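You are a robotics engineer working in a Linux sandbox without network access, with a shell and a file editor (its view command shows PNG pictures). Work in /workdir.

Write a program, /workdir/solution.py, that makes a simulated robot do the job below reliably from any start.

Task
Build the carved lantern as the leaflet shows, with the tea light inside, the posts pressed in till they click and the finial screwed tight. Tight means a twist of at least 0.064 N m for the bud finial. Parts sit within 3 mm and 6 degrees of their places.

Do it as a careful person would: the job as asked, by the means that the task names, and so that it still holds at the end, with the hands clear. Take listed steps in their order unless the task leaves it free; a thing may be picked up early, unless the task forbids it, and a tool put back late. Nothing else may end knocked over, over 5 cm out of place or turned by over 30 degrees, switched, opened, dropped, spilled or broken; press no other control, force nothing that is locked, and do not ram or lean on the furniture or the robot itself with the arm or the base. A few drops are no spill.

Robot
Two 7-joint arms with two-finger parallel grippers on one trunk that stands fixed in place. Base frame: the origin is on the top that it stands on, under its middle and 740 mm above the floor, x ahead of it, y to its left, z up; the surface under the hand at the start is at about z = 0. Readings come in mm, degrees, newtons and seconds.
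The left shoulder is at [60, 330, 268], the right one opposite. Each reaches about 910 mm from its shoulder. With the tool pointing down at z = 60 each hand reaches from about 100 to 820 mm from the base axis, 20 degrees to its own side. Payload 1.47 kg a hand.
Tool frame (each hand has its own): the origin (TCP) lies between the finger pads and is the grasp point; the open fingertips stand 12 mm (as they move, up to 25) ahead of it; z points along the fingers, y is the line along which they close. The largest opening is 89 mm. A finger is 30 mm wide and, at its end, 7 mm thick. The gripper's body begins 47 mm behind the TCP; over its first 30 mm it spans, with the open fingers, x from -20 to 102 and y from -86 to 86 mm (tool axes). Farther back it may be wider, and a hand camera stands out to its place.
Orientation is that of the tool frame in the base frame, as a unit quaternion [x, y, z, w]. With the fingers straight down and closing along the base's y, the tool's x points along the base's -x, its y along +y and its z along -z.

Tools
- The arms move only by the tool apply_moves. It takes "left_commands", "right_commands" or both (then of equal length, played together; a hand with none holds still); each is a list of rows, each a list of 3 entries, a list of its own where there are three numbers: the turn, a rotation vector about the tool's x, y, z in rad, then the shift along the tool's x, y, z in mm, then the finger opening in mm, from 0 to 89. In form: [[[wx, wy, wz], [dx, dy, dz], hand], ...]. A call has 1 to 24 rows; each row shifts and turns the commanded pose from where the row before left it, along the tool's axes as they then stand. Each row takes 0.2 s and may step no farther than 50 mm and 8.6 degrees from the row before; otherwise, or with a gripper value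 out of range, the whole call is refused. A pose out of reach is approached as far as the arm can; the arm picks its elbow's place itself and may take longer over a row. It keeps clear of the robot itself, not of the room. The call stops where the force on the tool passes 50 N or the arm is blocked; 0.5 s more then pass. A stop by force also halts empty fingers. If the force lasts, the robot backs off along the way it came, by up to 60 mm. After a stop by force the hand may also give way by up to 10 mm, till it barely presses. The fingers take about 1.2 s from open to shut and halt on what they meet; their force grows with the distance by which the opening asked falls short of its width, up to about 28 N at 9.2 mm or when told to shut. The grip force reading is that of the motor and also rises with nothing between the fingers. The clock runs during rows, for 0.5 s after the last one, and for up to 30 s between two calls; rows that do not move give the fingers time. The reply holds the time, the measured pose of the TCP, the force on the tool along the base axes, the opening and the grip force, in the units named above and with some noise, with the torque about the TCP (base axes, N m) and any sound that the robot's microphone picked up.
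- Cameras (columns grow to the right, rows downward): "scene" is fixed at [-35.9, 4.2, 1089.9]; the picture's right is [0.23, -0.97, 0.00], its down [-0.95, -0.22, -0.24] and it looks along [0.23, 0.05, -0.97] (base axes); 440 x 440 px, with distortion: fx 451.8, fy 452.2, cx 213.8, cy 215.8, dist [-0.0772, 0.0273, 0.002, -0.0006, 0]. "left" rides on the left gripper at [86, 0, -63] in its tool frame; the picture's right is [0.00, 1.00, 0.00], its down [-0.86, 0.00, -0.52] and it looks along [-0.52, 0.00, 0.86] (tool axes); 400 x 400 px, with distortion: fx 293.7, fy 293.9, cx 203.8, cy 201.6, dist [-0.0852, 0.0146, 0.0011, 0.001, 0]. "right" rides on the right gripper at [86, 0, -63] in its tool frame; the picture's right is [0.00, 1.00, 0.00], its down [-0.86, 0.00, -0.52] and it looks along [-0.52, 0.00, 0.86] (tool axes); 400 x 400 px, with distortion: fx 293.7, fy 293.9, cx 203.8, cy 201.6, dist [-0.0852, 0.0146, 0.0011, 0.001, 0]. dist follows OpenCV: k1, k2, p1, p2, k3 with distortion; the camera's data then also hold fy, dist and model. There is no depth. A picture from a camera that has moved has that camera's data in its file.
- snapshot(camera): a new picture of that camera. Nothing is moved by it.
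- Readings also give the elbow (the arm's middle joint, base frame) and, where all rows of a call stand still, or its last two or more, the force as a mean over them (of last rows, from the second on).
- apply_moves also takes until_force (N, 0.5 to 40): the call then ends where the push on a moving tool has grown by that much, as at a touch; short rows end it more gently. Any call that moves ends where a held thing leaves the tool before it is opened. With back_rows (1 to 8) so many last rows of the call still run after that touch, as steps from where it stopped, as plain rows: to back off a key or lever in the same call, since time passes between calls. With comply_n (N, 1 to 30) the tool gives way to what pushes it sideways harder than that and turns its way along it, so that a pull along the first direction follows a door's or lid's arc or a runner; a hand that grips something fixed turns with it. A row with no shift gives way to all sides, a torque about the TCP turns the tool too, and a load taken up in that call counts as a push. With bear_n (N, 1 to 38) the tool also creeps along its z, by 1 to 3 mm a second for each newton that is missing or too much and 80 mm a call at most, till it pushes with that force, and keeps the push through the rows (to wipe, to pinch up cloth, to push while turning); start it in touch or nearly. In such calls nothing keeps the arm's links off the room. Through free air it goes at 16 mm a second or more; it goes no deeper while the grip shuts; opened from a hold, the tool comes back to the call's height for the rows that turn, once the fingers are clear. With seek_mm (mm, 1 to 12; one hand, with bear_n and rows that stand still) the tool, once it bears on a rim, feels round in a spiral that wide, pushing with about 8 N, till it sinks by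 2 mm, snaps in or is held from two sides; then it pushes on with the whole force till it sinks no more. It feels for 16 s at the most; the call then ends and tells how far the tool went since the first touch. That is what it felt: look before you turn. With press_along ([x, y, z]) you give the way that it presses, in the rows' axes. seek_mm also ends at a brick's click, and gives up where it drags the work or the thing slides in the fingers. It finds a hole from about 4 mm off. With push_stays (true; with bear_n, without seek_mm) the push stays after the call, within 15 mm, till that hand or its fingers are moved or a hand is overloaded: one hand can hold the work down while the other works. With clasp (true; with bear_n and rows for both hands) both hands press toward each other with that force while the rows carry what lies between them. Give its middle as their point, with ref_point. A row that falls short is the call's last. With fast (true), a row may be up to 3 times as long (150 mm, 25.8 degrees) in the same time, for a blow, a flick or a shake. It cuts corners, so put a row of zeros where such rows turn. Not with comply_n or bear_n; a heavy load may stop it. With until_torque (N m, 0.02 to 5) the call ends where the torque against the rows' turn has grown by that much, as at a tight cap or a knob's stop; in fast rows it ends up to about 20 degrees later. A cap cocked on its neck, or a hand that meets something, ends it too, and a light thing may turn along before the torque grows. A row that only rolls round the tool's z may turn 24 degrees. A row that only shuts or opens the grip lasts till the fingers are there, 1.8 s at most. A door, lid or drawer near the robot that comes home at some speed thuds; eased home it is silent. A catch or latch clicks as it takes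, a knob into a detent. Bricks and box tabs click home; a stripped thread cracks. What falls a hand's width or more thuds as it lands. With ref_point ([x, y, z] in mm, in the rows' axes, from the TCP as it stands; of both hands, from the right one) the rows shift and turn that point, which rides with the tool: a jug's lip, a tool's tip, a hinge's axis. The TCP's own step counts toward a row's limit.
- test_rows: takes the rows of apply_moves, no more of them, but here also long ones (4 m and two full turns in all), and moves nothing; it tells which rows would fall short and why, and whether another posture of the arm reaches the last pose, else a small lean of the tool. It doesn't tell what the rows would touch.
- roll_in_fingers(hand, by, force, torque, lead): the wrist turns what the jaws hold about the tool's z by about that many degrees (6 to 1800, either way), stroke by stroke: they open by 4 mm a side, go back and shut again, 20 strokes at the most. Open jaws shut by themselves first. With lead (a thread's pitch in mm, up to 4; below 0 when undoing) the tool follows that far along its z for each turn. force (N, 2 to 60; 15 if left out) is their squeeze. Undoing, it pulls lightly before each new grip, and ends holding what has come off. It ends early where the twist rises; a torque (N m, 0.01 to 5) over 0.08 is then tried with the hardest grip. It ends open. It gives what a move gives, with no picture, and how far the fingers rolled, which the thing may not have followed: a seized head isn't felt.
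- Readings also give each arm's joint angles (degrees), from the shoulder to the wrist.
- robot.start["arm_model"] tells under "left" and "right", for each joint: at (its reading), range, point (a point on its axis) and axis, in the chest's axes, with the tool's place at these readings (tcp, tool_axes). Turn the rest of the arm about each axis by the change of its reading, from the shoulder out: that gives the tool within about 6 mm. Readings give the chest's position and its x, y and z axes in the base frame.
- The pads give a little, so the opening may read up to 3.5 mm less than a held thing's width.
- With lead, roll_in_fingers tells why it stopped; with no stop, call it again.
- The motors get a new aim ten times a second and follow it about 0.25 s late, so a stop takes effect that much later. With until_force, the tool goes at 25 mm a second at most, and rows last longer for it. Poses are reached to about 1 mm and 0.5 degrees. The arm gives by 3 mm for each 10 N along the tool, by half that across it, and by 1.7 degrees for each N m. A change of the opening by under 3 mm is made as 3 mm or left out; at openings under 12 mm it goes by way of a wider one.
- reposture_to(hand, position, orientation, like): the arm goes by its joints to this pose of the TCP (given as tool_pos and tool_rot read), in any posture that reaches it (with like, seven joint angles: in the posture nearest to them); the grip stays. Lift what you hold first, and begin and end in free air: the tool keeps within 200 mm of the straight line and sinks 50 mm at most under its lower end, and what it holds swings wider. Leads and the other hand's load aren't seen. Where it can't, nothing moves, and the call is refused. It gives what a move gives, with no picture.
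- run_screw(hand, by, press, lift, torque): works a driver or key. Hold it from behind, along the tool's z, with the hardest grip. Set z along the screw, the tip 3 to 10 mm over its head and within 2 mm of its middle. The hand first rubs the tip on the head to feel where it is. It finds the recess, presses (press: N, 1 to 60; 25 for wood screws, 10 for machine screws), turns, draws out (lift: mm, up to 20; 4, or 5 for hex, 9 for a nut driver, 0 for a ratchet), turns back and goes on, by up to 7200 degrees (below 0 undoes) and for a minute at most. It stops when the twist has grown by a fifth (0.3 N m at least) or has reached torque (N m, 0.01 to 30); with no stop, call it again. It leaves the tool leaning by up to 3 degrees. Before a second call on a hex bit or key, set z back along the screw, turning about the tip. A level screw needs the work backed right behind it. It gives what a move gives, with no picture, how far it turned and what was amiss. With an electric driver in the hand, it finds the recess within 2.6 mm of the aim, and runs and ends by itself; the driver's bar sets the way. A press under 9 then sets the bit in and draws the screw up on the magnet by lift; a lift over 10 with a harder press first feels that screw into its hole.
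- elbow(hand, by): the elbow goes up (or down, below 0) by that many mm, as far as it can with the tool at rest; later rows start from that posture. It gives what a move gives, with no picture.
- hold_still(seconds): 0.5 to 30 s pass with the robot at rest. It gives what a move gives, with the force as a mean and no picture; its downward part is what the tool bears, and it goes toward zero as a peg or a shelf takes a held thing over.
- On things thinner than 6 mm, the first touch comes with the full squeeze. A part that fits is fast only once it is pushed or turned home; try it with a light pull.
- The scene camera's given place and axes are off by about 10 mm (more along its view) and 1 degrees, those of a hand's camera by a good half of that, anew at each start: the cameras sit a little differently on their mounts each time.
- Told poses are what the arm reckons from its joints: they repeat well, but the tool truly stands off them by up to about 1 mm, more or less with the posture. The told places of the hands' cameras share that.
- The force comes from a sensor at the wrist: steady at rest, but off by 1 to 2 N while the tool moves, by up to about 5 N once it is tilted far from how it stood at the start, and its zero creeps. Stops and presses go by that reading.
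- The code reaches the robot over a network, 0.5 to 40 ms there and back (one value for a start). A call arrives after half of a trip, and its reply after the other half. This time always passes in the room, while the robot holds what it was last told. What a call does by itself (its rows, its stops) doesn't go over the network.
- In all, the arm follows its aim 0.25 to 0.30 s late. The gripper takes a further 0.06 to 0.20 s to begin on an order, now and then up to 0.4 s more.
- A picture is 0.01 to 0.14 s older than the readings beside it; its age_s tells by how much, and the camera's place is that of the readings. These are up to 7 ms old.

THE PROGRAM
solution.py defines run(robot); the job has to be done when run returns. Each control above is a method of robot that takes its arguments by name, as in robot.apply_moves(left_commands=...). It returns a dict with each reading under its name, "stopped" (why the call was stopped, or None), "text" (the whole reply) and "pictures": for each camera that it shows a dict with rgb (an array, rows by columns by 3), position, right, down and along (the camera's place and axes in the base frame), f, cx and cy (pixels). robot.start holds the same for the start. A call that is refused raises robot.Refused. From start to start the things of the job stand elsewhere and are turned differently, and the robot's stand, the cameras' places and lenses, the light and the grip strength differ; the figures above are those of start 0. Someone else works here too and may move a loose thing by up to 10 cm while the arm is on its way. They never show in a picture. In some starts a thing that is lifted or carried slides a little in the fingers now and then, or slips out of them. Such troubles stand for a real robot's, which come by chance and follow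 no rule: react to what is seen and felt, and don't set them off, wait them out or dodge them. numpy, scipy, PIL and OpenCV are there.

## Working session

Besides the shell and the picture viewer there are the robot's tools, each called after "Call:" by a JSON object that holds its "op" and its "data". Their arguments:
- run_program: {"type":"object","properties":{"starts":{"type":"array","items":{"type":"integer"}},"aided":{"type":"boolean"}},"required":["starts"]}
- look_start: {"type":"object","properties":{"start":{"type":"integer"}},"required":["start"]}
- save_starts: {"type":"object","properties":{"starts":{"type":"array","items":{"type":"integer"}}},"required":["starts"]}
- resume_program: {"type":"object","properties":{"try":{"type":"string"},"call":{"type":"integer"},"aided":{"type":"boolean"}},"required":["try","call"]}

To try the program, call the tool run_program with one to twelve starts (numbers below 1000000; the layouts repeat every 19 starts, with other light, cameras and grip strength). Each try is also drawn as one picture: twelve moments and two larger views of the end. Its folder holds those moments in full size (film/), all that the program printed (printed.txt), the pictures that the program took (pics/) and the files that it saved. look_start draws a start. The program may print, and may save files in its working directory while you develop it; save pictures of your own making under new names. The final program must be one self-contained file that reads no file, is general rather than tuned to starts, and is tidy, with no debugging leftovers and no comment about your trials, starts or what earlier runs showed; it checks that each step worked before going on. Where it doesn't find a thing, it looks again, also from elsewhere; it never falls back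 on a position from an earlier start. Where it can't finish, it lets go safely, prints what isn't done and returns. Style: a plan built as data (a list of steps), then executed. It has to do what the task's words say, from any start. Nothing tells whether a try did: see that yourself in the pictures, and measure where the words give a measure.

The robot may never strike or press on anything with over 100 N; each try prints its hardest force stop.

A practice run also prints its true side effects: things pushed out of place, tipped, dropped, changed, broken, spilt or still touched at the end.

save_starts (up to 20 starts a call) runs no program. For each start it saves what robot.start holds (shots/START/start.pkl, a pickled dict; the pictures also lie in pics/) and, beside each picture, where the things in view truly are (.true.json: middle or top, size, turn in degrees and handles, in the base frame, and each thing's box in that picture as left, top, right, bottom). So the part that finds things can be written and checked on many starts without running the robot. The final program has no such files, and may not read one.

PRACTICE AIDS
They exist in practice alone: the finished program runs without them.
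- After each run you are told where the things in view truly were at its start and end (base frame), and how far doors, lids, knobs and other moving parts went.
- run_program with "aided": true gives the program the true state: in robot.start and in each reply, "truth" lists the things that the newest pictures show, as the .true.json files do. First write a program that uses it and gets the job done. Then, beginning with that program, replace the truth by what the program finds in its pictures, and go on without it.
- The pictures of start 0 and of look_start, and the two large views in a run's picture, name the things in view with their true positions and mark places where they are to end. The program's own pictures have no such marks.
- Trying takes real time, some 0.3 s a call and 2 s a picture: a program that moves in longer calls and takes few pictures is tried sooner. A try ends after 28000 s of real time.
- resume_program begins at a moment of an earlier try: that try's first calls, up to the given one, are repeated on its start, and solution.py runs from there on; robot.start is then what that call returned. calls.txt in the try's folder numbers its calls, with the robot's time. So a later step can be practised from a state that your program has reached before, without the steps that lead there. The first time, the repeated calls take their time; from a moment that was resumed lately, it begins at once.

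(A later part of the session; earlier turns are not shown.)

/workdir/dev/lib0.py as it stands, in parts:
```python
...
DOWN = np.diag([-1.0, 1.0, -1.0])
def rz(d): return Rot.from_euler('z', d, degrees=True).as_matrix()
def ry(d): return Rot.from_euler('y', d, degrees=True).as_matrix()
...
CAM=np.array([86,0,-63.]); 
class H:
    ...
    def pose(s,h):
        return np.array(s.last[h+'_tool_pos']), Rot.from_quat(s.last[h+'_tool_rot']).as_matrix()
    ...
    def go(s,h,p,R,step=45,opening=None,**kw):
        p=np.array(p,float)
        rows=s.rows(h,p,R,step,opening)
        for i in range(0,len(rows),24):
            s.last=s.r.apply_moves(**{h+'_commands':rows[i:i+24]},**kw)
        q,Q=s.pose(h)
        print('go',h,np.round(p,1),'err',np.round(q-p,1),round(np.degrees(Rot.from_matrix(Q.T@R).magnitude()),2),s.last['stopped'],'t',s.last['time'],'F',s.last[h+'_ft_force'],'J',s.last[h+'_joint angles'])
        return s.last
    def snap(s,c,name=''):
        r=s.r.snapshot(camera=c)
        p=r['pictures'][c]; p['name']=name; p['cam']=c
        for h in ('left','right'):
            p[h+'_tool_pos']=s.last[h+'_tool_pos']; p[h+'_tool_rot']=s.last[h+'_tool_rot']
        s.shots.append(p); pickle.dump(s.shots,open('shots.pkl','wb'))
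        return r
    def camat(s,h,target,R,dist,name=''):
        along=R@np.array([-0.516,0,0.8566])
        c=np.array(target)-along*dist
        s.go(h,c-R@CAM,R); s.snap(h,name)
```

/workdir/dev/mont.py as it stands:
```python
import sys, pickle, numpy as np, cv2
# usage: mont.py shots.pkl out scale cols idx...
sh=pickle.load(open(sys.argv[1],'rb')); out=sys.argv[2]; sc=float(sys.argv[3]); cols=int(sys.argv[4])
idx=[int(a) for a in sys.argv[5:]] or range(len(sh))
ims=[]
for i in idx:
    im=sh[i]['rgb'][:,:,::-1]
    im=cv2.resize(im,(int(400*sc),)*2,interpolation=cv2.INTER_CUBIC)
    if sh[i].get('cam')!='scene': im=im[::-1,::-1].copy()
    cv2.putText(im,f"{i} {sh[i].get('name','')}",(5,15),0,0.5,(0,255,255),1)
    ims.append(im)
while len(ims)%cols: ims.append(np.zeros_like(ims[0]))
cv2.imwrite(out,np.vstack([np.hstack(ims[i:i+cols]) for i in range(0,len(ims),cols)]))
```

View /workdir/out/a.png

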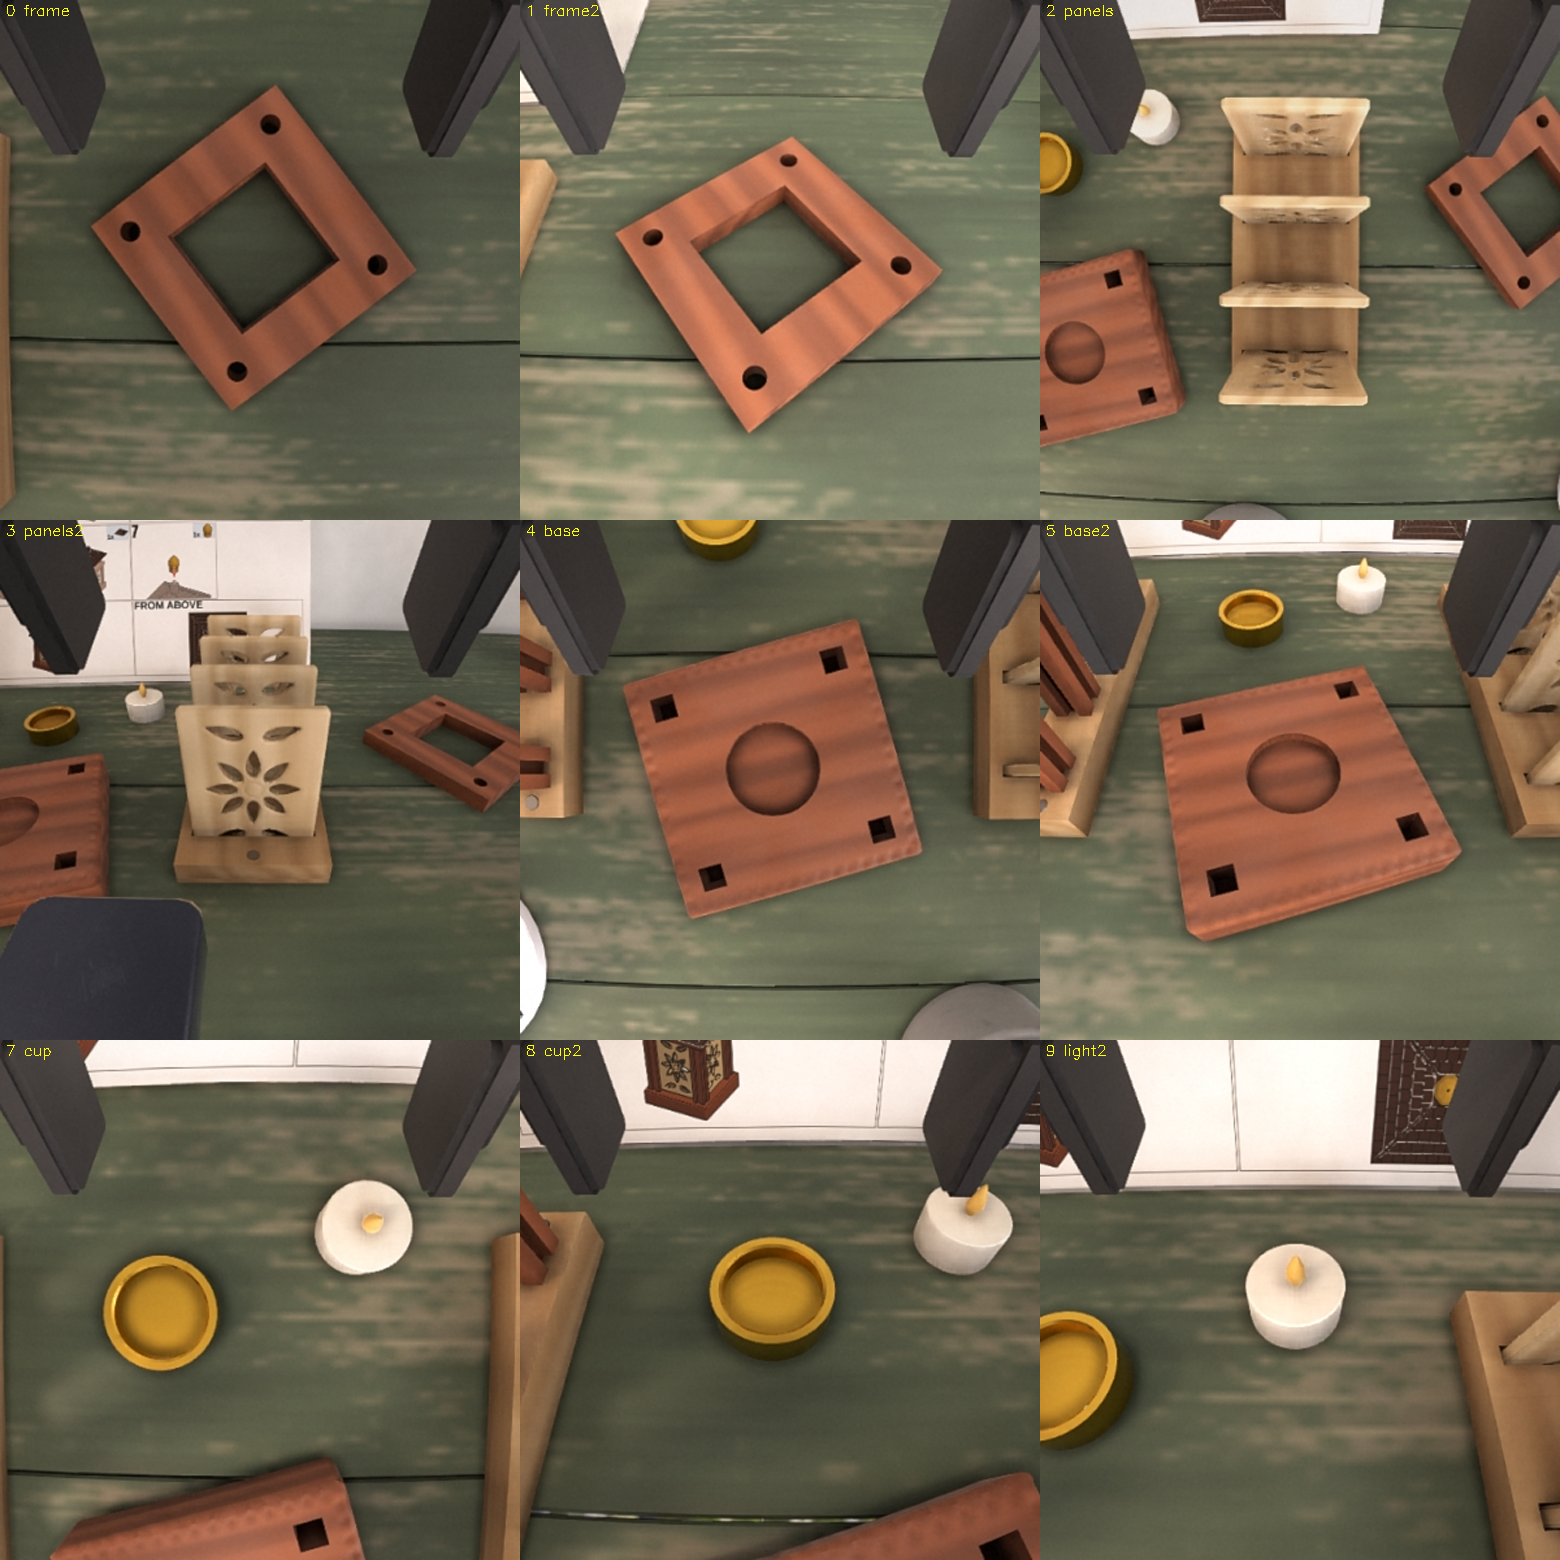

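View /workdir/out/b.png

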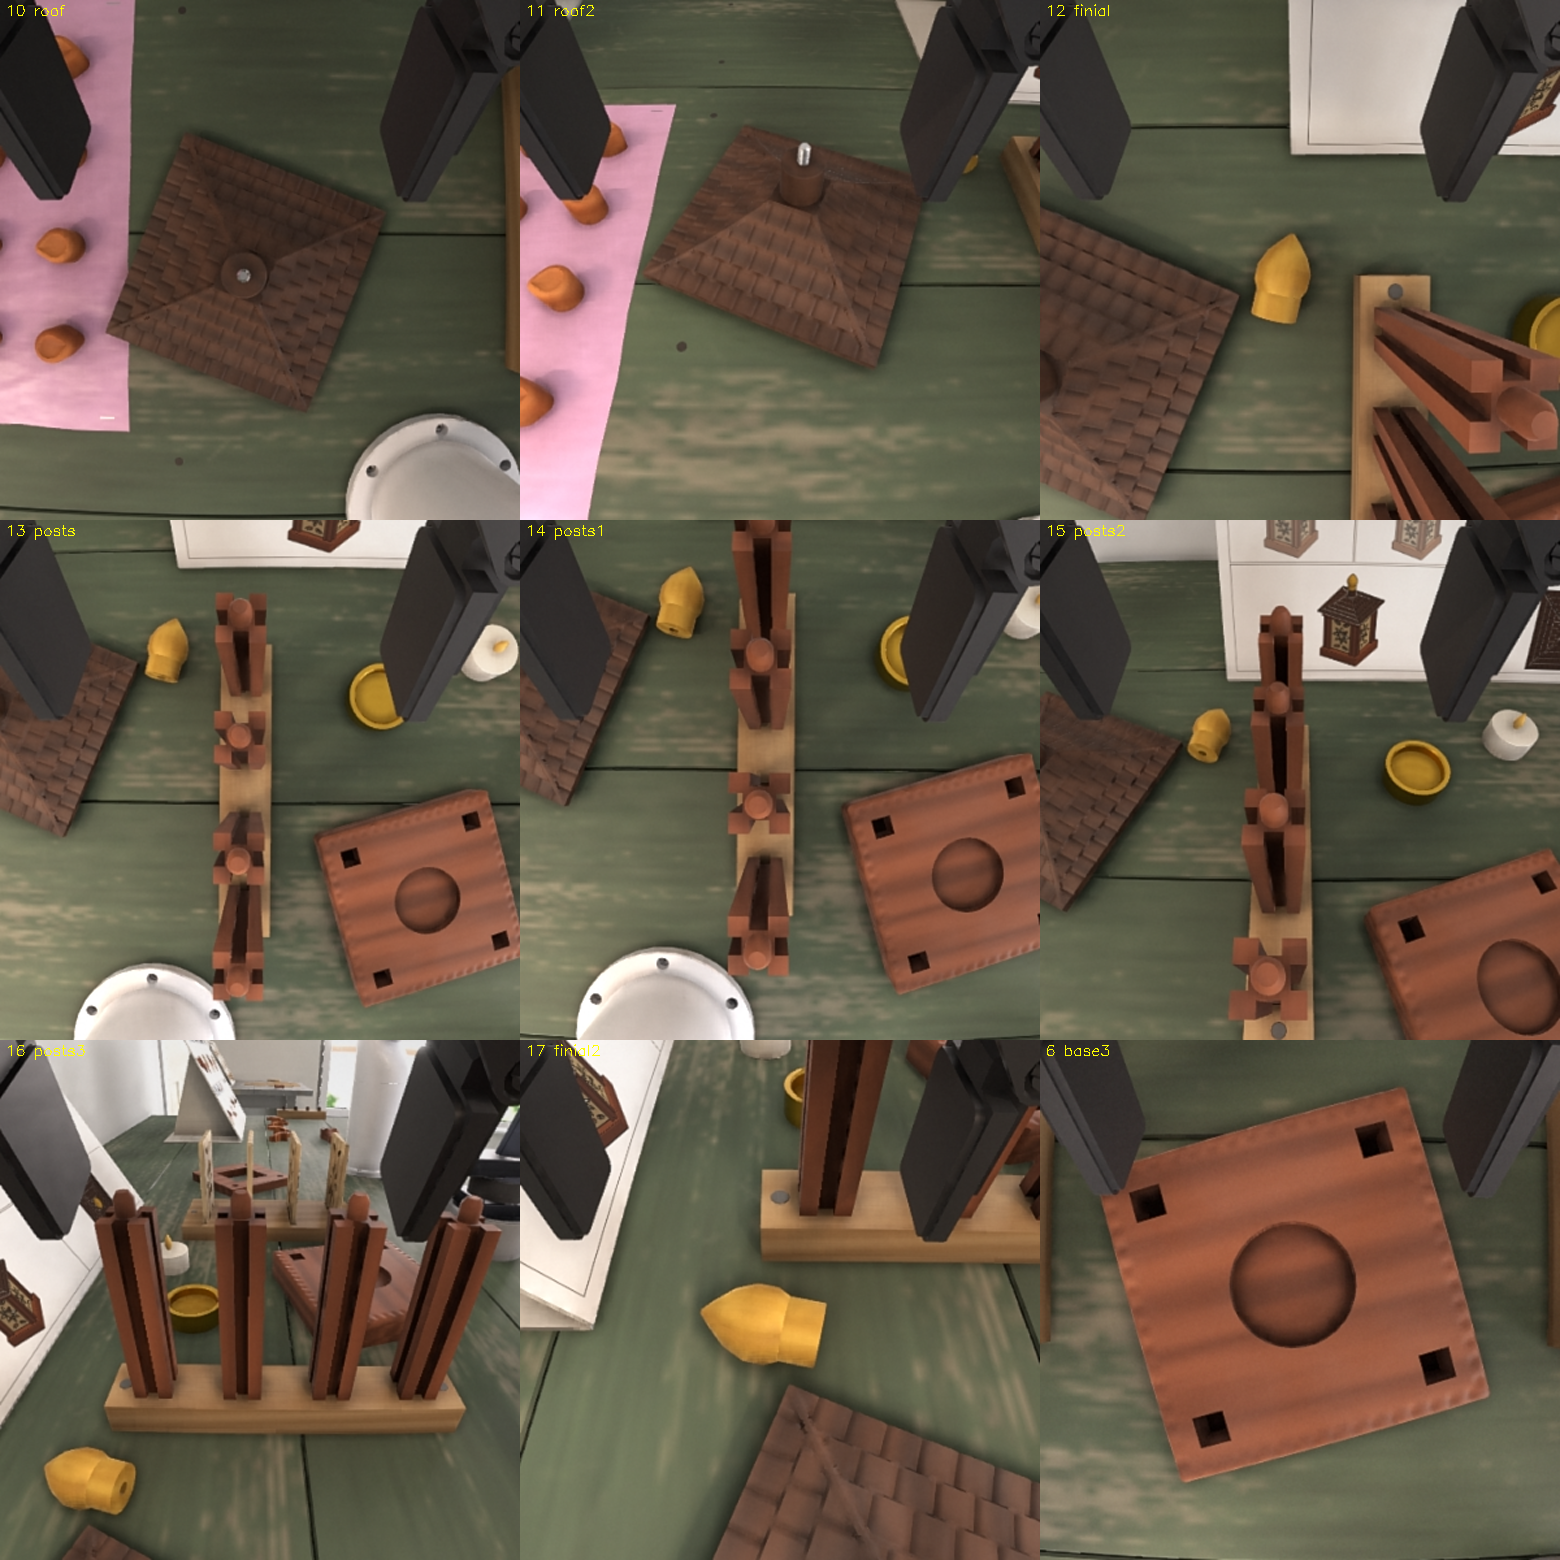

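```bash
cd /workdir; cat dev/lib0.py > solution.py; cat >> solution.py <<'E'
def run(robot):
    h=H(robot)
    def pr(tag,hd='right'):
        p,R=h.pose(hd)
        print(tag,h.last['time'],p,np.round(np.degrees(Rot.from_matrix(R@DOWN.T).as_rotvec()),2),h.last[hd+'_ft_force'],h.last[hd+'_ft_torque'],h.last[hd+'_gripper_width'],h.last[hd+'_grasp_force'],h.last['stopped'])
    def rel(d,n=1,w=(0,0,0),o=89,**kw):
        h.last=robot.apply_moves(right_commands=[[list(w),list(d),o]]*n,**kw)
    pr('start')
    rel([40,-40,0],4); pr('moved')
    for i in range(2): h.last=robot.hold_still(seconds=0.5); pr('hold')
    rel([0,0,0]); pr('zero')
    rel([0,0,0],3); pr('zero3')
    for i in range(3): rel([0.3,0,0]); pr('x+.3')
    for i in range(3): rel([0,0.3,0]); pr('y+.3')
    for i in range(3): rel([0,-0.3,0]); pr('y-.3')
    for i in range(3): rel([0,0,0],w=(0.003,0,0)); pr('rx.17')
    for i in range(3):
        rel([0,-30,0],2); pr('y-60'); rel([0,30,0],2); pr('y+60')
    r=robot.test_rows(right_commands=[[[0,0,0],[900,0,0],89]]); print(r)
    r=robot.test_rows(right_commands=[[[0,0,-2.5],[0,0,0],89]]); print(r)
    r=robot.test_rows(right_commands=[[[0,0,0],[0,0,20],89]]); print(r)
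    h.go('right',[420,-330,250],DOWN)
    h.go('right',[420,-330,45],DOWN)
    for o in (89,70,50,38,28,22,6,0):
        rel([0,0,0],1,o=o); pr('open%d'%o); h.snap('right','open%d'%o)
        rel([0,0,2],20,o=o,until_force=3); pr('touch')
        if o==89: print(h.last['text'])
        h.last=robot.hold_still(seconds=0.5); pr('hold')
        h.open['right']=o; h.go('right',[420,-330,45],DOWN)
    h.go('right',[420,-330,250],DOWN,opening=89)
    B=[181,128,26]
    for hd,yaws in (('right',(0,60,120,180)),('left',(0,-60,-120,-180))):
        for yaw in yaws:
            for tilt,dist in ((31,190),(0,270),(10,200)):
                R=rz(yaw)@ry(tilt)@DOWN
                along=R@np.array([-0.516,0,0.8566])
                p=np.array(B)-along*dist-R@CAM
                if p[2]<175: dist+=(175-p[2])/-along[2]
                h.camat(hd,B,R,dist,f'{hd}{yaw}_{tilt}')
        if hd=='right':
            h.go(hd,[250,0,300],rz(90)@DOWN); h.go(hd,[350,-300,300],DOWN)
E
```

```text
(no output)
```

Call:
{"op": "run_program", "data": {"starts": [0]}}

```text
start 0: the program crashed; ended at 0 s after 1 calls; force stops 0; side effects: none; picture: runs/005_start0/film.png
truly, at the start (base frame, mm): lantern base middle [181.0, 128.0, 13.0], turned -74.0 degrees; brass candle cup middle [329.0, 161.0, 9.0], turned 103.0 degrees; battery tea light middle [365.0, 75.0, 19.0], turned 83.0 degrees; pierced panel middle [181.0, -40.0, 57.0], turned -90.0 degrees; pierced panel middle [233.0, -40.0, 57.0], turned -90.0 degrees; pierced panel middle [285.0, -40.0, 57.0], turned -90.0 degrees; pierced panel middle [337.0, -40.0, 57.0], turned -90.0 degrees; top frame middle [302.0, -229.0, 7.0], turned 38.0 degrees; lantern roof middle [222.0, 464.0, 39.0], turned -112.0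 degrees; grooved post middle [181.0, 260.0, 74.0], turned -90.0 degrees; grooved post middle [233.0, 260.0, 74.0], turned -90.0 degrees; grooved post middle [285.0, 260.0, 74.0], turned -90.0 degrees; grooved post middle [337.0, 260.0, 74.0], turned -90.0 degrees; bud finial middle [364.0, 318.0, 15.0], turned 167.0 degrees; carved lantern leaflet middle [531.0, 106.0, 133.0], turned -89.0 degrees; round petal middle [369.0, 588.0, 10.0], turned 89.0 degrees
truly, at the end (base frame, mm): lantern base middle [181.0, 128.0, 13.0], turned -74.0 degrees; brass candle cup middle [329.0, 161.0, 9.0], turned 103.0 degrees; battery tea light middle [365.0, 75.0, 19.0], turned 83.0 degrees; pierced panel middle [181.0, -40.0, 57.0], turned -90.0 degrees; pierced panel middle [233.0, -40.0, 57.0], turned -90.0 degrees; pierced panel middle [285.0, -40.0, 57.0], turned -90.0 degrees; pierced panel middle [337.0, -40.0, 57.0], turned -90.0 degrees; top frame middle [302.0, -229.0, 7.0], turned 38.0 degrees; lantern roof middle [222.0, 464.0, 39.0], turned -112.0 degrees; grooved post middle [181.0, 260.0, 74.0], turned -90.0 degrees; grooved post middle [233.0, 260.0, 74.0], turned -90.0 degrees; grooved post middle [285.0, 260.0, 74.0], turned -90.0 degrees; grooved post middle [337.0, 260.0, 74.0], turned -90.0 degrees; bud finial middle [364.0, 318.0, 15.0], turned 167.0 degrees; carved lantern leaflet middle [531.0, 106.0, 133.0], turned -89.0 degrees; round petal middle [369.0, 588.0, 10.0], turned 89.0 degrees
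start 0.0 [458.   68.6 248.6] [0. 0. 0.] [0.0, 0.0, 0.0] [0.0, 0.0, 0.0] 88.7 0.0 None
Traceback (most recent call last):
  File "solution.py", line 50, in run
    rel([40,-40,0],4); pr('moved')
    ~~~^^^^^^^^^^^^^^
  File "solution.py", line 48, in rel
    h.last=robot.apply_moves(right_commands=[[list(w),list(d),o]]*n,**kw)
           ~~~~~~~~~~~~~~~~~^^^^^^^^^^^^^^^^^^^^^^^^^^^^^^^^^^^^^^^^^^^^^
Refused: row 1 steps farther than a row can; nothing moved
```

```bash
cd /workdir; sed -i 's/rel(\[40,-40,0\],4)/rel([32,-32,0],5)/' solution.py
```

```text
(no output)
```

Call:
{"op": "run_program", "data": {"starts": [0]}}

```text
start 0: the program ran to its end; ended at 123 s after 119 calls; force stops 0; side effects: none; picture: runs/006_start0/film.png
truly, at the start (base frame, mm): lantern base middle [181.0, 128.0, 13.0], turned -74.0 degrees; brass candle cup middle [329.0, 161.0, 9.0], turned 103.0 degrees; battery tea light middle [365.0, 75.0, 19.0], turned 83.0 degrees; pierced panel middle [181.0, -40.0, 57.0], turned -90.0 degrees; pierced panel middle [233.0, -40.0, 57.0], turned -90.0 degrees; pierced panel middle [285.0, -40.0, 57.0], turned -90.0 degrees; pierced panel middle [337.0, -40.0, 57.0], turned -90.0 degrees; top frame middle [302.0, -229.0, 7.0], turned 38.0 degrees; lantern roof middle [222.0, 464.0, 39.0], turned -112.0 degrees; grooved post middle [181.0, 260.0, 74.0], turned -90.0 degrees; grooved post middle [233.0, 260.0, 74.0], turned -90.0 degrees; grooved post middle [285.0, 260.0, 74.0], turned -90.0 degrees; grooved post middle [337.0, 260.0, 74.0], turned -90.0 degrees; bud finial middle [364.0, 318.0, 15.0], turned 167.0 degrees; carved lantern leaflet middle [531.0, 106.0, 133.0], turned -89.0 degrees; round petal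 middle [369.0, 588.0, 10.0], turned 89.0 degrees
truly, at the end (base frame, mm): lantern base middle [181.0, 128.0, 13.0], turned -74.0 degrees; brass candle cup middle [329.0, 161.0, 9.0], turned 103.0 degrees; battery tea light middle [365.0, 75.0, 19.0], turned 83.0 degrees; pierced panel middle [181.0, -40.0, 57.0], turned -90.0 degrees; pierced panel middle [233.0, -40.0, 57.0], turned -90.0 degrees; pierced panel middle [285.0, -40.0, 57.0], turned -90.0 degrees; pierced panel middle [337.0, -40.0, 57.0], turned -90.0 degrees; top frame middle [302.0, -229.0, 7.0], turned 38.0 degrees; lantern roof middle [222.0, 464.0, 39.0], turned -112.0 degrees; grooved post middle [181.0, 260.0, 74.0], turned -90.0 degrees; grooved post middle [233.0, 260.0, 74.0], turned -90.0 degrees; grooved post middle [285.0, 260.0, 74.0], turned -90.0 degrees; grooved post middle [337.0, 260.0, 74.0], turned -90.0 degrees; bud finial middle [364.0, 318.0, 15.0], turned 167.0 degrees; carved lantern leaflet middle [531.0, 106.0, 133.0], turned -89.0 degrees
 F [0.0, 0.1, 0.0] J [5.3, 98.7, 121.6, 119.3, -81.6, 121.8, -175.2]
go right [187.6 116.5 175. ] err [ 0.1 -0.7  0.6] 0.25 None t 94.1 F [-0.1, 0.4, -0.1] J [16.5, 92.2, 115.6, 108.3, -82.4, 124.9, -173.8]
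go right [140. 128. 175.] err [ 46.1 -11.8   0.1] 60.3 None t 94.8 F [0.0, 0.2, -0.4] J [21.8, 100.2, 122.0, 108.2, -89.5, 134.2, -175.4]
go right [234.3 128.  194.3] err [-48.4 -13.  -19.7] 58.11 None t 95.6 F [0.0, 0.2, -0.2] J [20.6, 98.3, 120.3, 108.4, -87.9, 132.3, -175.2]
go right [194.3 128.  175. ] err [ -8.5 -12.9  -0.4] 57.14 None t 96.3 F [-0.1, 0.1, 0.1] J [20.6, 98.3, 120.3, 108.4, -87.9, 132.3, -175.3]
go right [250.   0. 300.] err [ 0.2 -0.2  0. ] 0.18 None t 98.0 F [0.0, 0.3, 0.0] J [2.7, 95.5, 139.7, 115.4, -69.9, 136.7, -145.8]
go right [ 350. -300.  300.] err [ 0.  -0.3 -0.3] 0.43 None t 100.9 F [0.0, 0.1, -0.2] J [-57.0, 99.3, 145.6, 127.9, -56.0, 137.7, -98.8]
go left [222. 128. 175.] err [-0.1  0.2  0.5] 0.27 None t 104.3 F [-0.2, 0.0, 0.2] J [-49.8, -62.5, 67.4, 138.1, 49.3, 114.0, 167.8]
go left [127.7 128.  194.3] err [10.1 -0.3 -2.1] 3.09 None t 105.6 F [-0.1, -0.1, -0.1] J [-26.5, -108.8, 45.4, 154.1, 55.4, 128.5, 175.6]
go left [167.7 128.  175. ] err [ 1.1  0.4 -0.8] 0.27 None t 106.7 F [-0.1, -0.2, -0.1] J [-33.9, -100.0, 52.8, 152.2, 58.2, 125.6, 169.1]
go left [201.5  92.5 175. ] err [-1.7 -0.2  0.6] 0.32 None t 110.0 F [-0.1, 0.1, 0.3] J [-32.1, -58.2, 75.3, 130.1, 35.6, 102.4, 136.1]
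go left [154.3 174.2 194.3] err [0.4 0.5 0.1] 0.2 None t 112.6 F [0.0, 0.1, 0.4] J [34.8, -69.2, 19.2, 167.0, 18.2, 81.5, 158.9]
go left [174.4 139.5 175. ] err [ 0.  -0.7  0. ] 0.59 None t 113.6 F [0.1, -0.2, 0.5] J [28.6, -44.1, 27.9, 157.2, 17.5, 74.9, 161.6]
go left [160.5  92.5 175. ] err [-0.6  0.3 -0.5] 0.36 None t 115.7 F [0.1, -0.2, 0.4] J [37.7, -25.0, 43.3, 145.3, -5.2, 76.1, 137.0]
go left [207.7 174.2 194.3] err [-0.1  0.7 -0.3] 0.32 None t 117.1 F [0.0, -0.2, -0.2] J [40.0, -55.6, 5.4, 164.1, 5.0, 71.3, 101.4]
go left [187.6 139.5 175. ] err [ 0.4 -1.1 -0.2] 0.35 None t 118.1 F [0.2, 0.0, -0.2] J [43.1, -45.3, 19.8, 160.8, 5.2, 67.8, 114.7]
go left [140. 128. 175.] err [-0.1  1.1 -0.3] 0.31 None t 120.2 F [0.2, -0.4, 0.2] J [71.1, -62.5, 30.0, 172.5, -5.4, 64.4, 88.6]
go left [234.3 128.  194.3] err [1.  0.5 0.2] 0.67 None t 121.6 F [0.2, -0.1, -0.2] J [58.0, -40.8, -8.7, 156.8, -5.7, 63.8, 54.4]
go left [194.3 128.  175. ] err [ 0.  -0.5  0. ] 0.36 None t 122.6 F [0.1, 0.0, -0.1] J [60.1, -51.4, 4.1, 167.2, -6.9, 59.7, 65.9]
```

```bash
cd /workdir; cut -c1-420 runs/006_start0/printed.txt | grep -v '^left_\|^chest' | head -92
```

```text
start 0.0 [458.   68.6 248.6] [0. 0. 0.] [0.0, 0.0, 0.0] [0.0, 0.0, 0.0] 88.7 0.0 None
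moved 2.4 [298.2 -91.9 248.4] [0. 0. 0.] [0.0, 0.2, -0.2] [-0.03, -0.01, 0.01] 88.7 0.1 None
hold 3.4 [298.2 -91.9 248.4] [0. 0. 0.] [0.2, 0.0, 0.0] [-0.01, 0.03, 0.01] 88.7 0.0 None
hold 4.3 [298.2 -91.9 248.4] [0. 0. 0.] [0.3, 0.1, 0.1] [-0.02, 0.04, 0.01] 88.7 0.0 None
zero 5.9 [298.2 -91.9 248.4] [0. 0. 0.] [0.1, -0.1, -0.1] [0.01, 0.02, 0.01] 88.7 0.0 None
zero3 7.0 [298.2 -91.9 248.4] [0. 0. 0.] [0.1, 0.0, -0.1] [0.0, 0.02, 0.01] 88.7 0.1 None
x+.3 7.8 [298.2 -91.9 248.4] [0. 0. 0.] [0.2, 0.1, -0.2] [-0.01, 0.02, 0.01] 88.7 0.1 None
x+.3 8.5 [297.1 -92.  248.1] [0. 0. 0.] [0.0, 0.1, -0.1] [-0.02, 0.0, 0.0] 88.7 0.1 None
x+.3 9.2 [297.1 -92.  248.1] [0. 0. 0.] [0.1, 0.1, 0.0] [-0.03, 0.01, 0.0] 88.7 0.1 None
y+.3 10.0 [297.1 -92.  248.1] [0. 0. 0.] [0.0, 0.1, 0.0] [-0.02, -0.01, 0.0] 88.7 0.0 None
y+.3 10.7 [297.1 -90.9 248.4] [0. 0. 0.] [0.1, 0.0, -0.4] [0.0, 0.01, 0.0] 88.7 0.1 None
y+.3 11.5 [297.1 -91.  248.4] [0. 0. 0.] [0.1, -0.1, -0.1] [0.01, 0.01, 0.0] 88.7 0.0 None
y-.3 12.2 [297.1 -91.  248.4] [0. 0. 0.] [0.1, -0.1, 0.0] [0.01, 0.02, 0.0] 88.7 0.0 None
y-.3 13.0 [297.1 -91.  248.4] [0. 0. 0.] [0.2, 0.1, -0.2] [-0.02, 0.03, 0.0] 88.7 0.0 None
y-.3 13.7 [297.3 -92.1 248.2] [0. 0. 0.] [0.2, 0.0, -0.4] [0.0, 0.02, 0.0] 88.7 0.1 None
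rx.17 14.4 [297.2 -92.  248.2] [0. 0. 0.] [-0.1, 0.2, 0.1] [-0.03, -0.01, 0.0] 88.7 0.1 None
rx.17 15.2 [297.2 -91.8 248.3] [-0.46 -0.11  0.  ] [0.2, -0.1, -0.1] [0.0, 0.03, 0.01] 88.7 0.0 None
rx.17 15.9 [297.2 -91.9 248.2] [-0.46 -0.11  0.  ] [-0.1, -0.1, 0.0] [0.0, -0.01, 0.01] 88.7 0.0 None
y-60 16.9 [ 296.4 -151.9  248.9] [-0.34 -0.11  0.  ] [0.3, 0.2, 0.2] [-0.03, 0.06, -0.01] 88.7 0.0 None
y+60 17.8 [296.8 -91.7 248.3] [-0.57 -0.11  0.  ] [0.2, -0.1, -0.4] [0.02, 0.01, 0.01] 88.7 0.1 None
y-60 18.9 [ 296.7 -152.3  249.2] [-0.46 -0.11  0.  ] [0.1, 0.1, -0.1] [-0.03, 0.02, 0.0] 88.7 0.0 None
y+60 19.9 [297.4 -91.1 248.7] [-0.57 -0.11  0.  ] [0.0, 0.1, -0.2] [-0.01, 0.0, 0.0] 88.7 0.0 None
y-60 20.9 [ 296.7 -151.7  248.7] [-0.46 -0.11  0.  ] [0.1, -0.1, 0.0] [0.01, 0.02, 0.0] 88.7 0.0 None
y+60 21.9 [297.  -91.3 248.2] [-0.57 -0.11  0.  ] [-0.4, 0.0, 0.0] [0.0, -0.05, 0.0] 88.7 0.1 None
{'stopped': None, 'text': "right hand would fall short: row 1 (row 1: the arm would meet the robot's body; short by 574.0 mm and 0.0 degrees; no clear posture reaches the last pose from here; it does with the tool turned by [0.0, 30.0, 0.0] degrees about the base axes)", 'right hand would fall short': "row 1 (row 1: the arm would meet the robot's body; short by 574.0 mm and 0.0 degrees; no clear posture reaches the l
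{'stopped': None, 'text': 'right hand would fall short: row 1 (row 1: joint 1, 2, 7 at its end (1 is at the shoulder); short by 2.0 mm and 27.0 degrees; another posture of the arm reaches the last pose)', 'right hand would fall short': 'row 1 (row 1: joint 1, 2, 7 at its end (1 is at the shoulder); short by 2.0 mm and 27.0 degrees; another posture of the arm reaches the last pose)', 'pictures': {}}
{'stopped': None, 'text': 'every row is in reach', 'every row is in reach': '', 'pictures': {}}
go right [ 420. -330.  250.] err [-0.3  0.1 -0.4] 0.32 None t 24.4 F [0.0, -0.2, 0.0] J [28.3, -24.4, -24.7, 134.8, -10.7, 68.2, -170.6]
go right [ 420. -330.   45.] err [ 0.8 -0.3  0.3] 0.47 None t 27.4 F [-0.1, -0.3, 0.1] J [99.8, -5.3, -101.6, 151.4, -10.7, 27.7, -172.1]
open89 28.1 [ 420.8 -330.2   45.3] [ 0.23 -0.23 -0.34] [-0.1, 0.0, -0.2] [-0.01, -0.02, 0.01] 88.7 0.0 None
touch 32.3 [ 421.5 -330.6   12.5] [ 0.11 -0.23 -0.34] [0.0, -0.1, 1.4] [-0.03, 0.02, 0.01] 88.7 0.1 stopped in row 18 (right hand): the force on the tool changed by as much as was asked; the commanded pose now lies on the row's line, as far along as the tool got
time: 32.3
right_tool_pos: [421.5, -330.6, 12.5]
right_tool_rot: [0.003, 1.0, 0.001, 0.002]
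right_ft_force: [0.0, -0.1, 1.4]
right_ft_torque: [-0.03, 0.02, 0.01]
right_gripper_width: 88.7
right_grasp_force: 0.1
right_joint angles: [113.8, -17.5, -119.9, 149.7, -36.6, 25.8, -153.3]
right_elbow: [147.1, -414.9, 539.9]
right joints allow a turn about the tool's z of: [350.0, -40.0]
stopped in row 18 (right hand): the force on the tool changed by as much as was asked; the commanded pose now lies on the row's line, as far along as the tool got
hold 33.3 [ 421.3 -330.6   12.5] [ 0.11 -0.23 -0.23] [0.7, 0.0, 1.0] [-0.04, 0.03, 0.04] 88.7 0.1 None
go right [ 420. -330.   45.] err [-0.7  0.2 -0.4] 0.36 None t 34.0 F [0.5, -0.6, 0.0] J [93.2, -13.3, -96.9, 150.7, -26.9, 30.4, -160.0]
open70 35.2 [ 419.3 -329.7   44.5] [ 0.    0.   -0.34] [0.1, -0.3, -0.2] [0.04, 0.02, 0.0] 70.1 0.0 None
touch 38.7 [ 419.5 -330.    18.6] [ 0.    0.   -0.34] [0.1, -0.2, 1.1] [-0.02, 0.03, 0.0] 70.1 0.0 stopped in row 15 (right hand): the force on the tool changed by as much as was asked; the commanded pose now lies on the row's line, as far along as the tool got
hold 39.7 [ 419.5 -330.    18.6] [ 0.    0.   -0.34] [0.6, -0.6, 0.8] [0.01, 0.05, 0.01] 70.1 0.5 None
go right [ 420. -330.   45.] err [0.2 0.2 0.3] 0.26 None t 40.6 F [0.2, -0.4, 0.1] J [92.3, -16.5, -96.5, 150.1, -32.2, 32.0, -156.7]
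open50 41.7 [ 420.1 -329.7   45.3] [ 0.   -0.11  0.23] [0.2, -0.3, -0.3] [0.04, 0.04, 0.0] 49.9 0.0 None
touch 44.9 [ 420.1 -329.5   23. ] [ 0.   -0.11  0.23] [0.3, -0.4, 0.4] [0.03, 0.02, 0.0] 49.9 0.0 stopped in row 13 (right hand): the force on the tool changed by as much as was asked; the commanded pose now lies on the row's line, as far along as the tool got
hold 45.9 [ 420.  -329.4   23. ] [ 0.   -0.11  0.23] [0.5, 0.0, 0.5] [0.0, 0.04, -0.01] 49.9 0.6 None
go right [ 420. -330.   45.] err [-0.4 -0.6  0. ] 0.4 None t 46.6 F [0.5, -0.4, -0.3] J [92.3, -17.4, -96.7, 149.8, -33.8, 32.8, -155.6]
open38 48.0 [ 420.  -330.7   44.9] [-0.23  0.23  0.23] [0.1, -0.3, 0.0] [0.02, 0.01, 0.0] 38.1 0.0 None
touch 50.9 [ 419.7 -330.8   24.5] [-0.23  0.23  0.23] [0.2, 0.0, 0.3] [-0.01, -0.01, -0.01] 38.1 0.1 stopped in row 12 (right hand): the force on the tool changed by as much as was asked; the commanded pose now lies on the row's line, as far along as the tool got
hold 51.9 [ 419.6 -330.8   24.5] [-0.23  0.23  0.23] [0.2, -0.2, 0.2] [0.02, 0.0, -0.01] 38.1 0.0 None
go right [ 420. -330.   45.] err [ 0.1  0.  -0.5] 0.47 None t 52.6 F [0.0, -0.6, -0.3] J [92.1, -17.6, -96.8, 150.1, -33.6, 32.1, -155.4]
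open28 53.8 [ 420.2 -329.6   44.7] [ 0.34 -0.23 -0.23] [0.2, -0.2, -0.1] [0.02, 0.03, 0.01] 27.9 0.0 None
touch 56.6 [ 420.2 -328.9   25.4] [ 0.34 -0.23 -0.23] [0.2, -0.1, 0.3] [-0.02, 0.04, 0.0] 27.9 0.1 stopped in row 12 (right hand): the force on the tool changed by as much as was asked; the commanded pose now lies on the row's line, as far along as the tool got
hold 57.6 [ 420.1 -328.9   25.4] [ 0.34 -0.23 -0.23] [0.3, -0.2, 0.1] [0.02, 0.03, 0.0] 27.9 0.1 None
go right [ 420. -330.   45.] err [ 0.1 -0.6  0.1] 0.43 None t 58.4 F [0.1, -0.2, -0.2] J [92.4, -17.4, -96.8, 149.7, -33.7, 32.9, -155.5]
open22 59.3 [ 420.2 -330.7   45. ] [-0.34  0.11  0.23] [0.1, 0.1, -0.1] [-0.03, 0.02, 0.0] 22.0 0.1 None
touch 62.1 [ 420.2 -330.3   25.4] [-0.23  0.11  0.23] [-0.5, -0.1, 1.1] [0.03, -0.01, 0.0] 22.0 0.0 stopped in row 11 (right hand): the force on the tool changed by as much as was asked; the commanded pose now lies on the row's line, as far along as the tool got
hold 63.1 [ 420.3 -330.3   25.4] [-0.23  0.11  0.23] [0.0, -0.2, 0.5] [0.06, 0.02, 0.0] 22.0 0.2 None
go right [ 420. -330.   45.] err [ 0.  -0.5  0.1] 0.47 None t 63.9 F [0.5, 0.2, -0.1] J [92.3, -17.8, -96.8, 149.7, -33.5, 32.9, -155.5]
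open6 65.0 [ 420.1 -330.5   45.1] [ 0.23  0.23 -0.34] [0.1, -0.1, 0.0] [0.01, 0.01, 0.0] 5.9 0.2 None
touch 67.9 [ 419.9 -330.1   25. ] [ 0.23  0.23 -0.34] [0.1, 0.0, 0.5] [-0.02, 0.01, 0.0] 5.9 0.1 stopped in row 12 (right hand): the force on the tool changed by as much as was asked; the commanded pose now lies on the row's line, as far along as the tool got
hold 68.9 [ 419.8 -330.1   25. ] [ 0.23  0.23 -0.34] [0.2, -0.1, 0.5] [-0.01, 0.02, 0.0] 5.9 0.1 None
go right [ 420. -330.   45.] err [-0.2  0.1  0. ] 0.62 None t 69.7 F [0.3, -0.5, -0.4] J [91.6, -17.2, -96.0, 150.3, -34.0, 32.0, -155.3]
open0 70.6 [ 420.  -329.9   44.9] [-0.23 -0.11  0.34] [0.2, 0.1, -0.1] [-0.02, 0.03, 0.0] 0.0 22.3 None
touch 73.7 [ 420.1 -330.3   24.3] [-0.23 -0.11  0.23] [0.1, -0.5, 0.5] [0.02, -0.01, 0.0] 0.0 22.4 stopped in row 13 (right hand): the force on the tool changed by as much as was asked; the commanded pose now lies on the row's line, as far along as the tool got
hold 74.7 [ 419.9 -330.2   24.3] [-0.23 -0.11  0.34] [0.5, -0.1, 0.7] [0.0, 0.04, 0.0] 0.0 23.3 None
go right [ 420. -330.   45.] err [0.2 0.1 0. ] 0.49 None t 75.4 F [-0.3, 0.1, 0.0] J [92.1, -17.6, -96.7, 149.9, -33.5, 32.5, -155.4]
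go right [ 420. -330.  250.] err [0.1 0.8 0.3] 0.41 None t 77.0 F [0.4, 0.0, -0.3] J [61.1, -37.5, -49.7, 133.6, -29.1, 74.7, -153.7]
go right [222. 128. 175.] err [-2.1 -0.7  0.8] 0.63 None t 79.9 F [0.6, 0.0, 0.0] J [88.2, 21.0, -34.0, 103.5, 36.4, 82.0, -139.2]
go right [127.7 128.  194.3] err [ 1.  -0.1  0.6] 0.71 None t 81.2 F [0.2, 0.1, 0.1] J [109.4, 0.6, -28.1, 122.1, 0.6, 57.0, -98.5]
go right [167.7 128.  175. ] err [-0.4  0.6  0.2] 0.35 None t 82.4 F [0.1, -0.1, 0.0] J [102.9, 6.4, -30.9, 119.0, 14.8, 59.2, -116.1]
go right [201.5 163.5 175. ] err [-4.2 -4.4 -0.5] 7.67 None t 84.5 F [0.0, 0.4, 0.0] J [87.1, 36.4, -23.8, 76.9, 18.3, 98.6, -170.4]
go right [154.3  81.8 194.3] err [ 0.8 -0.  -0.3] 0.1 None t 86.7 F [0.1, 0.1, 0.0] J [103.7, -7.4, -25.9, 130.1, -3.9, 56.6, -159.8]
go right [174.4 116.5 175. ] err [-1.3 -0.3  0. ] 0.49 None t 88.4 F [0.0, -0.2, -0.3] J [101.2, 9.7, -27.8, 113.8, 6.9, 67.4, -169.9]
go right [160.5 163.5 175. ] err [  8.5 -29.7   0.6] 39.99 None t 89.8 F [0.2, 0.1, -0.2] J [52.9, 19.9, 29.5, 101.1, -12.4, 79.3, -175.1]
go right [207.7  81.8 194.3] err [-1.1  0.5 -0.8] 0.28 None t 92.3 F [0.0, 0.1, 0.0] J [5.3, 98.7, 121.6, 119.3, -81.6, 121.8, -175.2]
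go right [187.6 116.5 175. ] err [ 0.1 -0.7  0.6] 0.25 None t 94.1 F [-0.1, 0.4, -0.1] J [16.5, 92.2, 115.6, 108.3, -82.4, 124.9, -173.8]
go right [140. 128. 175.] err [ 46.1 -11.8   0.1] 60.3 None t 94.8 F [0.0, 0.2, -0.4] J [21.8, 100.2, 122.0, 108.2, -89.5, 134.2, -175.4]
go right [234.3 128.  194.3] err [-48.4 -13.  -19.7] 58.11 None t 95.6 F [0.0, 0.2, -0.2] J [20.6, 98.3, 120.3, 108.4, -87.9, 132.3, -175.2]
go right [194.3 128.  175. ] err [ -8.5 -12.9  -0.4] 57.14 None t 96.3 F [-0.1, 0.1, 0.1] J [20.6, 98.3, 120.3, 108.4, -87.9, 132.3, -175.3]
go right [250.   0. 300.] err [ 0.2 -0.2  0. ] 0.18 None t 98.0 F [0.0, 0.3, 0.0] J [2.7, 95.5, 139.7, 115.4, -69.9, 136.7, -145.8]
go right [ 350. -300.  300.] err [ 0.  -0.3 -0.3] 0.43 None t 100.9 F [0.0, 0.1, -0.2] J [-57.0, 99.3, 145.6, 127.9, -56.0, 137.7, -98.8]
go left [222. 128. 175.] err [-0.1  0.2  0.5] 0.27 None t 104.3 F [-0.2, 0.0, 0.2] J [-49.8, -62.5, 67.4, 138.1, 49.3, 114.0, 167.8]
go left [127.7 128.  194.3] err [10.1 -0.3 -2.1] 3.09 None t 105.6 F [-0.1, -0.1, -0.1] J [-26.5, -108.8, 45.4, 154.1, 55.4, 128.5, 175.6]
go left [167.7 128.  175. ] err [ 1.1  0.4 -0.8] 0.27 None t 106.7 F [-0.1, -0.2, -0.1] J [-33.9, -100.0, 52.8, 152.2, 58.2, 125.6, 169.1]
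go left [201.5  92.5 175. ] err [-1.7 -0.2  0.6] 0.32 None t 110.0 F [-0.1, 0.1, 0.3] J [-32.1, -58.2, 75.3, 130.1, 35.6, 102.4, 136.1]
go left [154.3 174.2 194.3] err [0.4 0.5 0.1] 0.2 None t 112.6 F [0.0, 0.1, 0.4] J [34.8, -69.2, 19.2, 167.0, 18.2, 81.5, 158.9]
```

```bash
cd /workdir
cat > dev/chk.py <<'E'
import pickle, numpy as np
from scipy.spatial.transform import Rotation as Rot
np.set_printoptions(precision=2,suppress=True,linewidth=200)
def mount(p,pos,rot):
    R=Rot.from_quat(rot).as_matrix()
    C=np.array([p['right'],p['down'],p['along']]).T
    return R.T@(np.array(p['position'])-pos), np.degrees(Rot.from_matrix(R.T@C).as_rotvec())
sh=pickle.load(open('runs/006_start0/shots.pkl','rb'))
for c in ('right','left'):
    m=np.array([np.r_[mount(p,p[c+'_tool_pos'],p[c+'_tool_rot'])] for p in sh if p['cam']==c])
    print(c,m.mean(0),m.std(0))
for s in range(0,19,3):
    d=pickle.load(open(f'shots/{s}/start.pkl','rb'))
    print(s,*[np.r_[mount(d['pictures'][c],d[c+'_tool_pos'],d[c+'_tool_rot'])] for c in ('left','right')], [d['pictures']['left'][k] for k in ('f','fy','cx','cy','dist')])
import cv2
for i,p in enumerate(sh): print(i,p['name'],p['age_s'],end='; ')
E
python3 dev/chk.py; python3 dev/mont.py runs/006_start0/shots.pkl out/a.png 0.9 4 0 2 5 7 8 9 12 15 20 21 27 30
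```

```text
right [ 86.36  -0.26 -63.2  -24.31 -24.36  87.57] [0.26 0.33 0.13 0.07 0.08 0.06]
left [ 86.06  -0.22 -62.4  -24.4  -24.47  87.55] [0.49 0.31 0.22 0.12 0.09 0.04]
0 [ 87.22   0.4  -62.23 -24.31 -24.49  87.5 ] [ 86.3   -0.7  -63.   -24.25 -24.43  87.53] [293.7, 293.9, 203.8, 201.6, array([-0.09,  0.01,  0.  ,  0.  ,  0.  ])]
3 [ 87.1   -0.5  -62.2  -24.32 -24.39  87.57] [ 85.4   -0.3  -63.3  -24.32 -24.36  87.59] [293.7, 293.9, 203.8, 201.6, array([-0.09,  0.01,  0.  ,  0.  ,  0.  ])]
6 [ 87.2    0.   -62.2  -24.34 -24.39  87.64] [ 86.9   -0.33 -62.9  -24.34 -24.46  87.68] [293.7, 293.9, 203.8, 201.6, array([-0.09,  0.01,  0.  ,  0.  ,  0.  ])]
9 [ 85.6    0.   -62.5  -24.49 -24.4   87.58] [ 86.3    0.1  -63.3  -24.49 -24.4   87.58] [293.7, 293.9, 203.8, 201.6, array([-0.09,  0.01,  0.  ,  0.  ,  0.  ])]
12 [ 86.9    0.8  -62.1  -24.31 -24.46  87.58] [ 86.53  -0.53 -63.23 -24.37 -24.49  87.59] [293.7, 293.9, 203.8, 201.6, array([-0.09,  0.01,  0.  ,  0.  ,  0.  ])]
15 [ 85.5    0.87 -62.7  -24.36 -24.42  87.61] [ 86.5    0.5  -63.1  -24.41 -24.42  87.6 ] [293.7, 293.9, 203.8, 201.6, array([-0.09,  0.01,  0.  ,  0.  ,  0.  ])]
18 [ 86.5    0.77 -62.3  -24.38 -24.4   87.65] [ 86.43  -0.48 -62.93 -24.44 -24.4   87.67] [293.7, 293.9, 203.8, 201.6, array([-0.09,  0.01,  0.  ,  0.  ,  0.  ])]
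0 open89 0.042; 1 open70 0.043; 2 open50 0.04; 3 open38 0.029; 4 open28 0.047; 5 open22 0.051; 6 open6 0.035; 7 open0 0.036; 8 right0_31 0.024; 9 right0_0 0.045; 10 right0_10 0.025; 11 right60_31 0.048; 12 right60_0 0.028; 13 right60_10 0.05; 14 right120_31 0.025; 15 right120_0 0.046; 16 right120_10 0.035; 17 right180_31 0.054; 18 right180_0 0.049; 19 right180_10 0.025; 20 left0_31 0.026; 21 left0_0 0.046; 22 left0_10 0.027; 23 left-60_31 0.023; 24 left-60_0 0.035; 25 left-60_10 0.031; 26 left-120_31 0.054; 27 left-120_0 0.052; 28 left-120_10 0.048; 29 left-180_31 0.048; 30 left-180_0 0.022; 31 left-180_10 0.042; 
```

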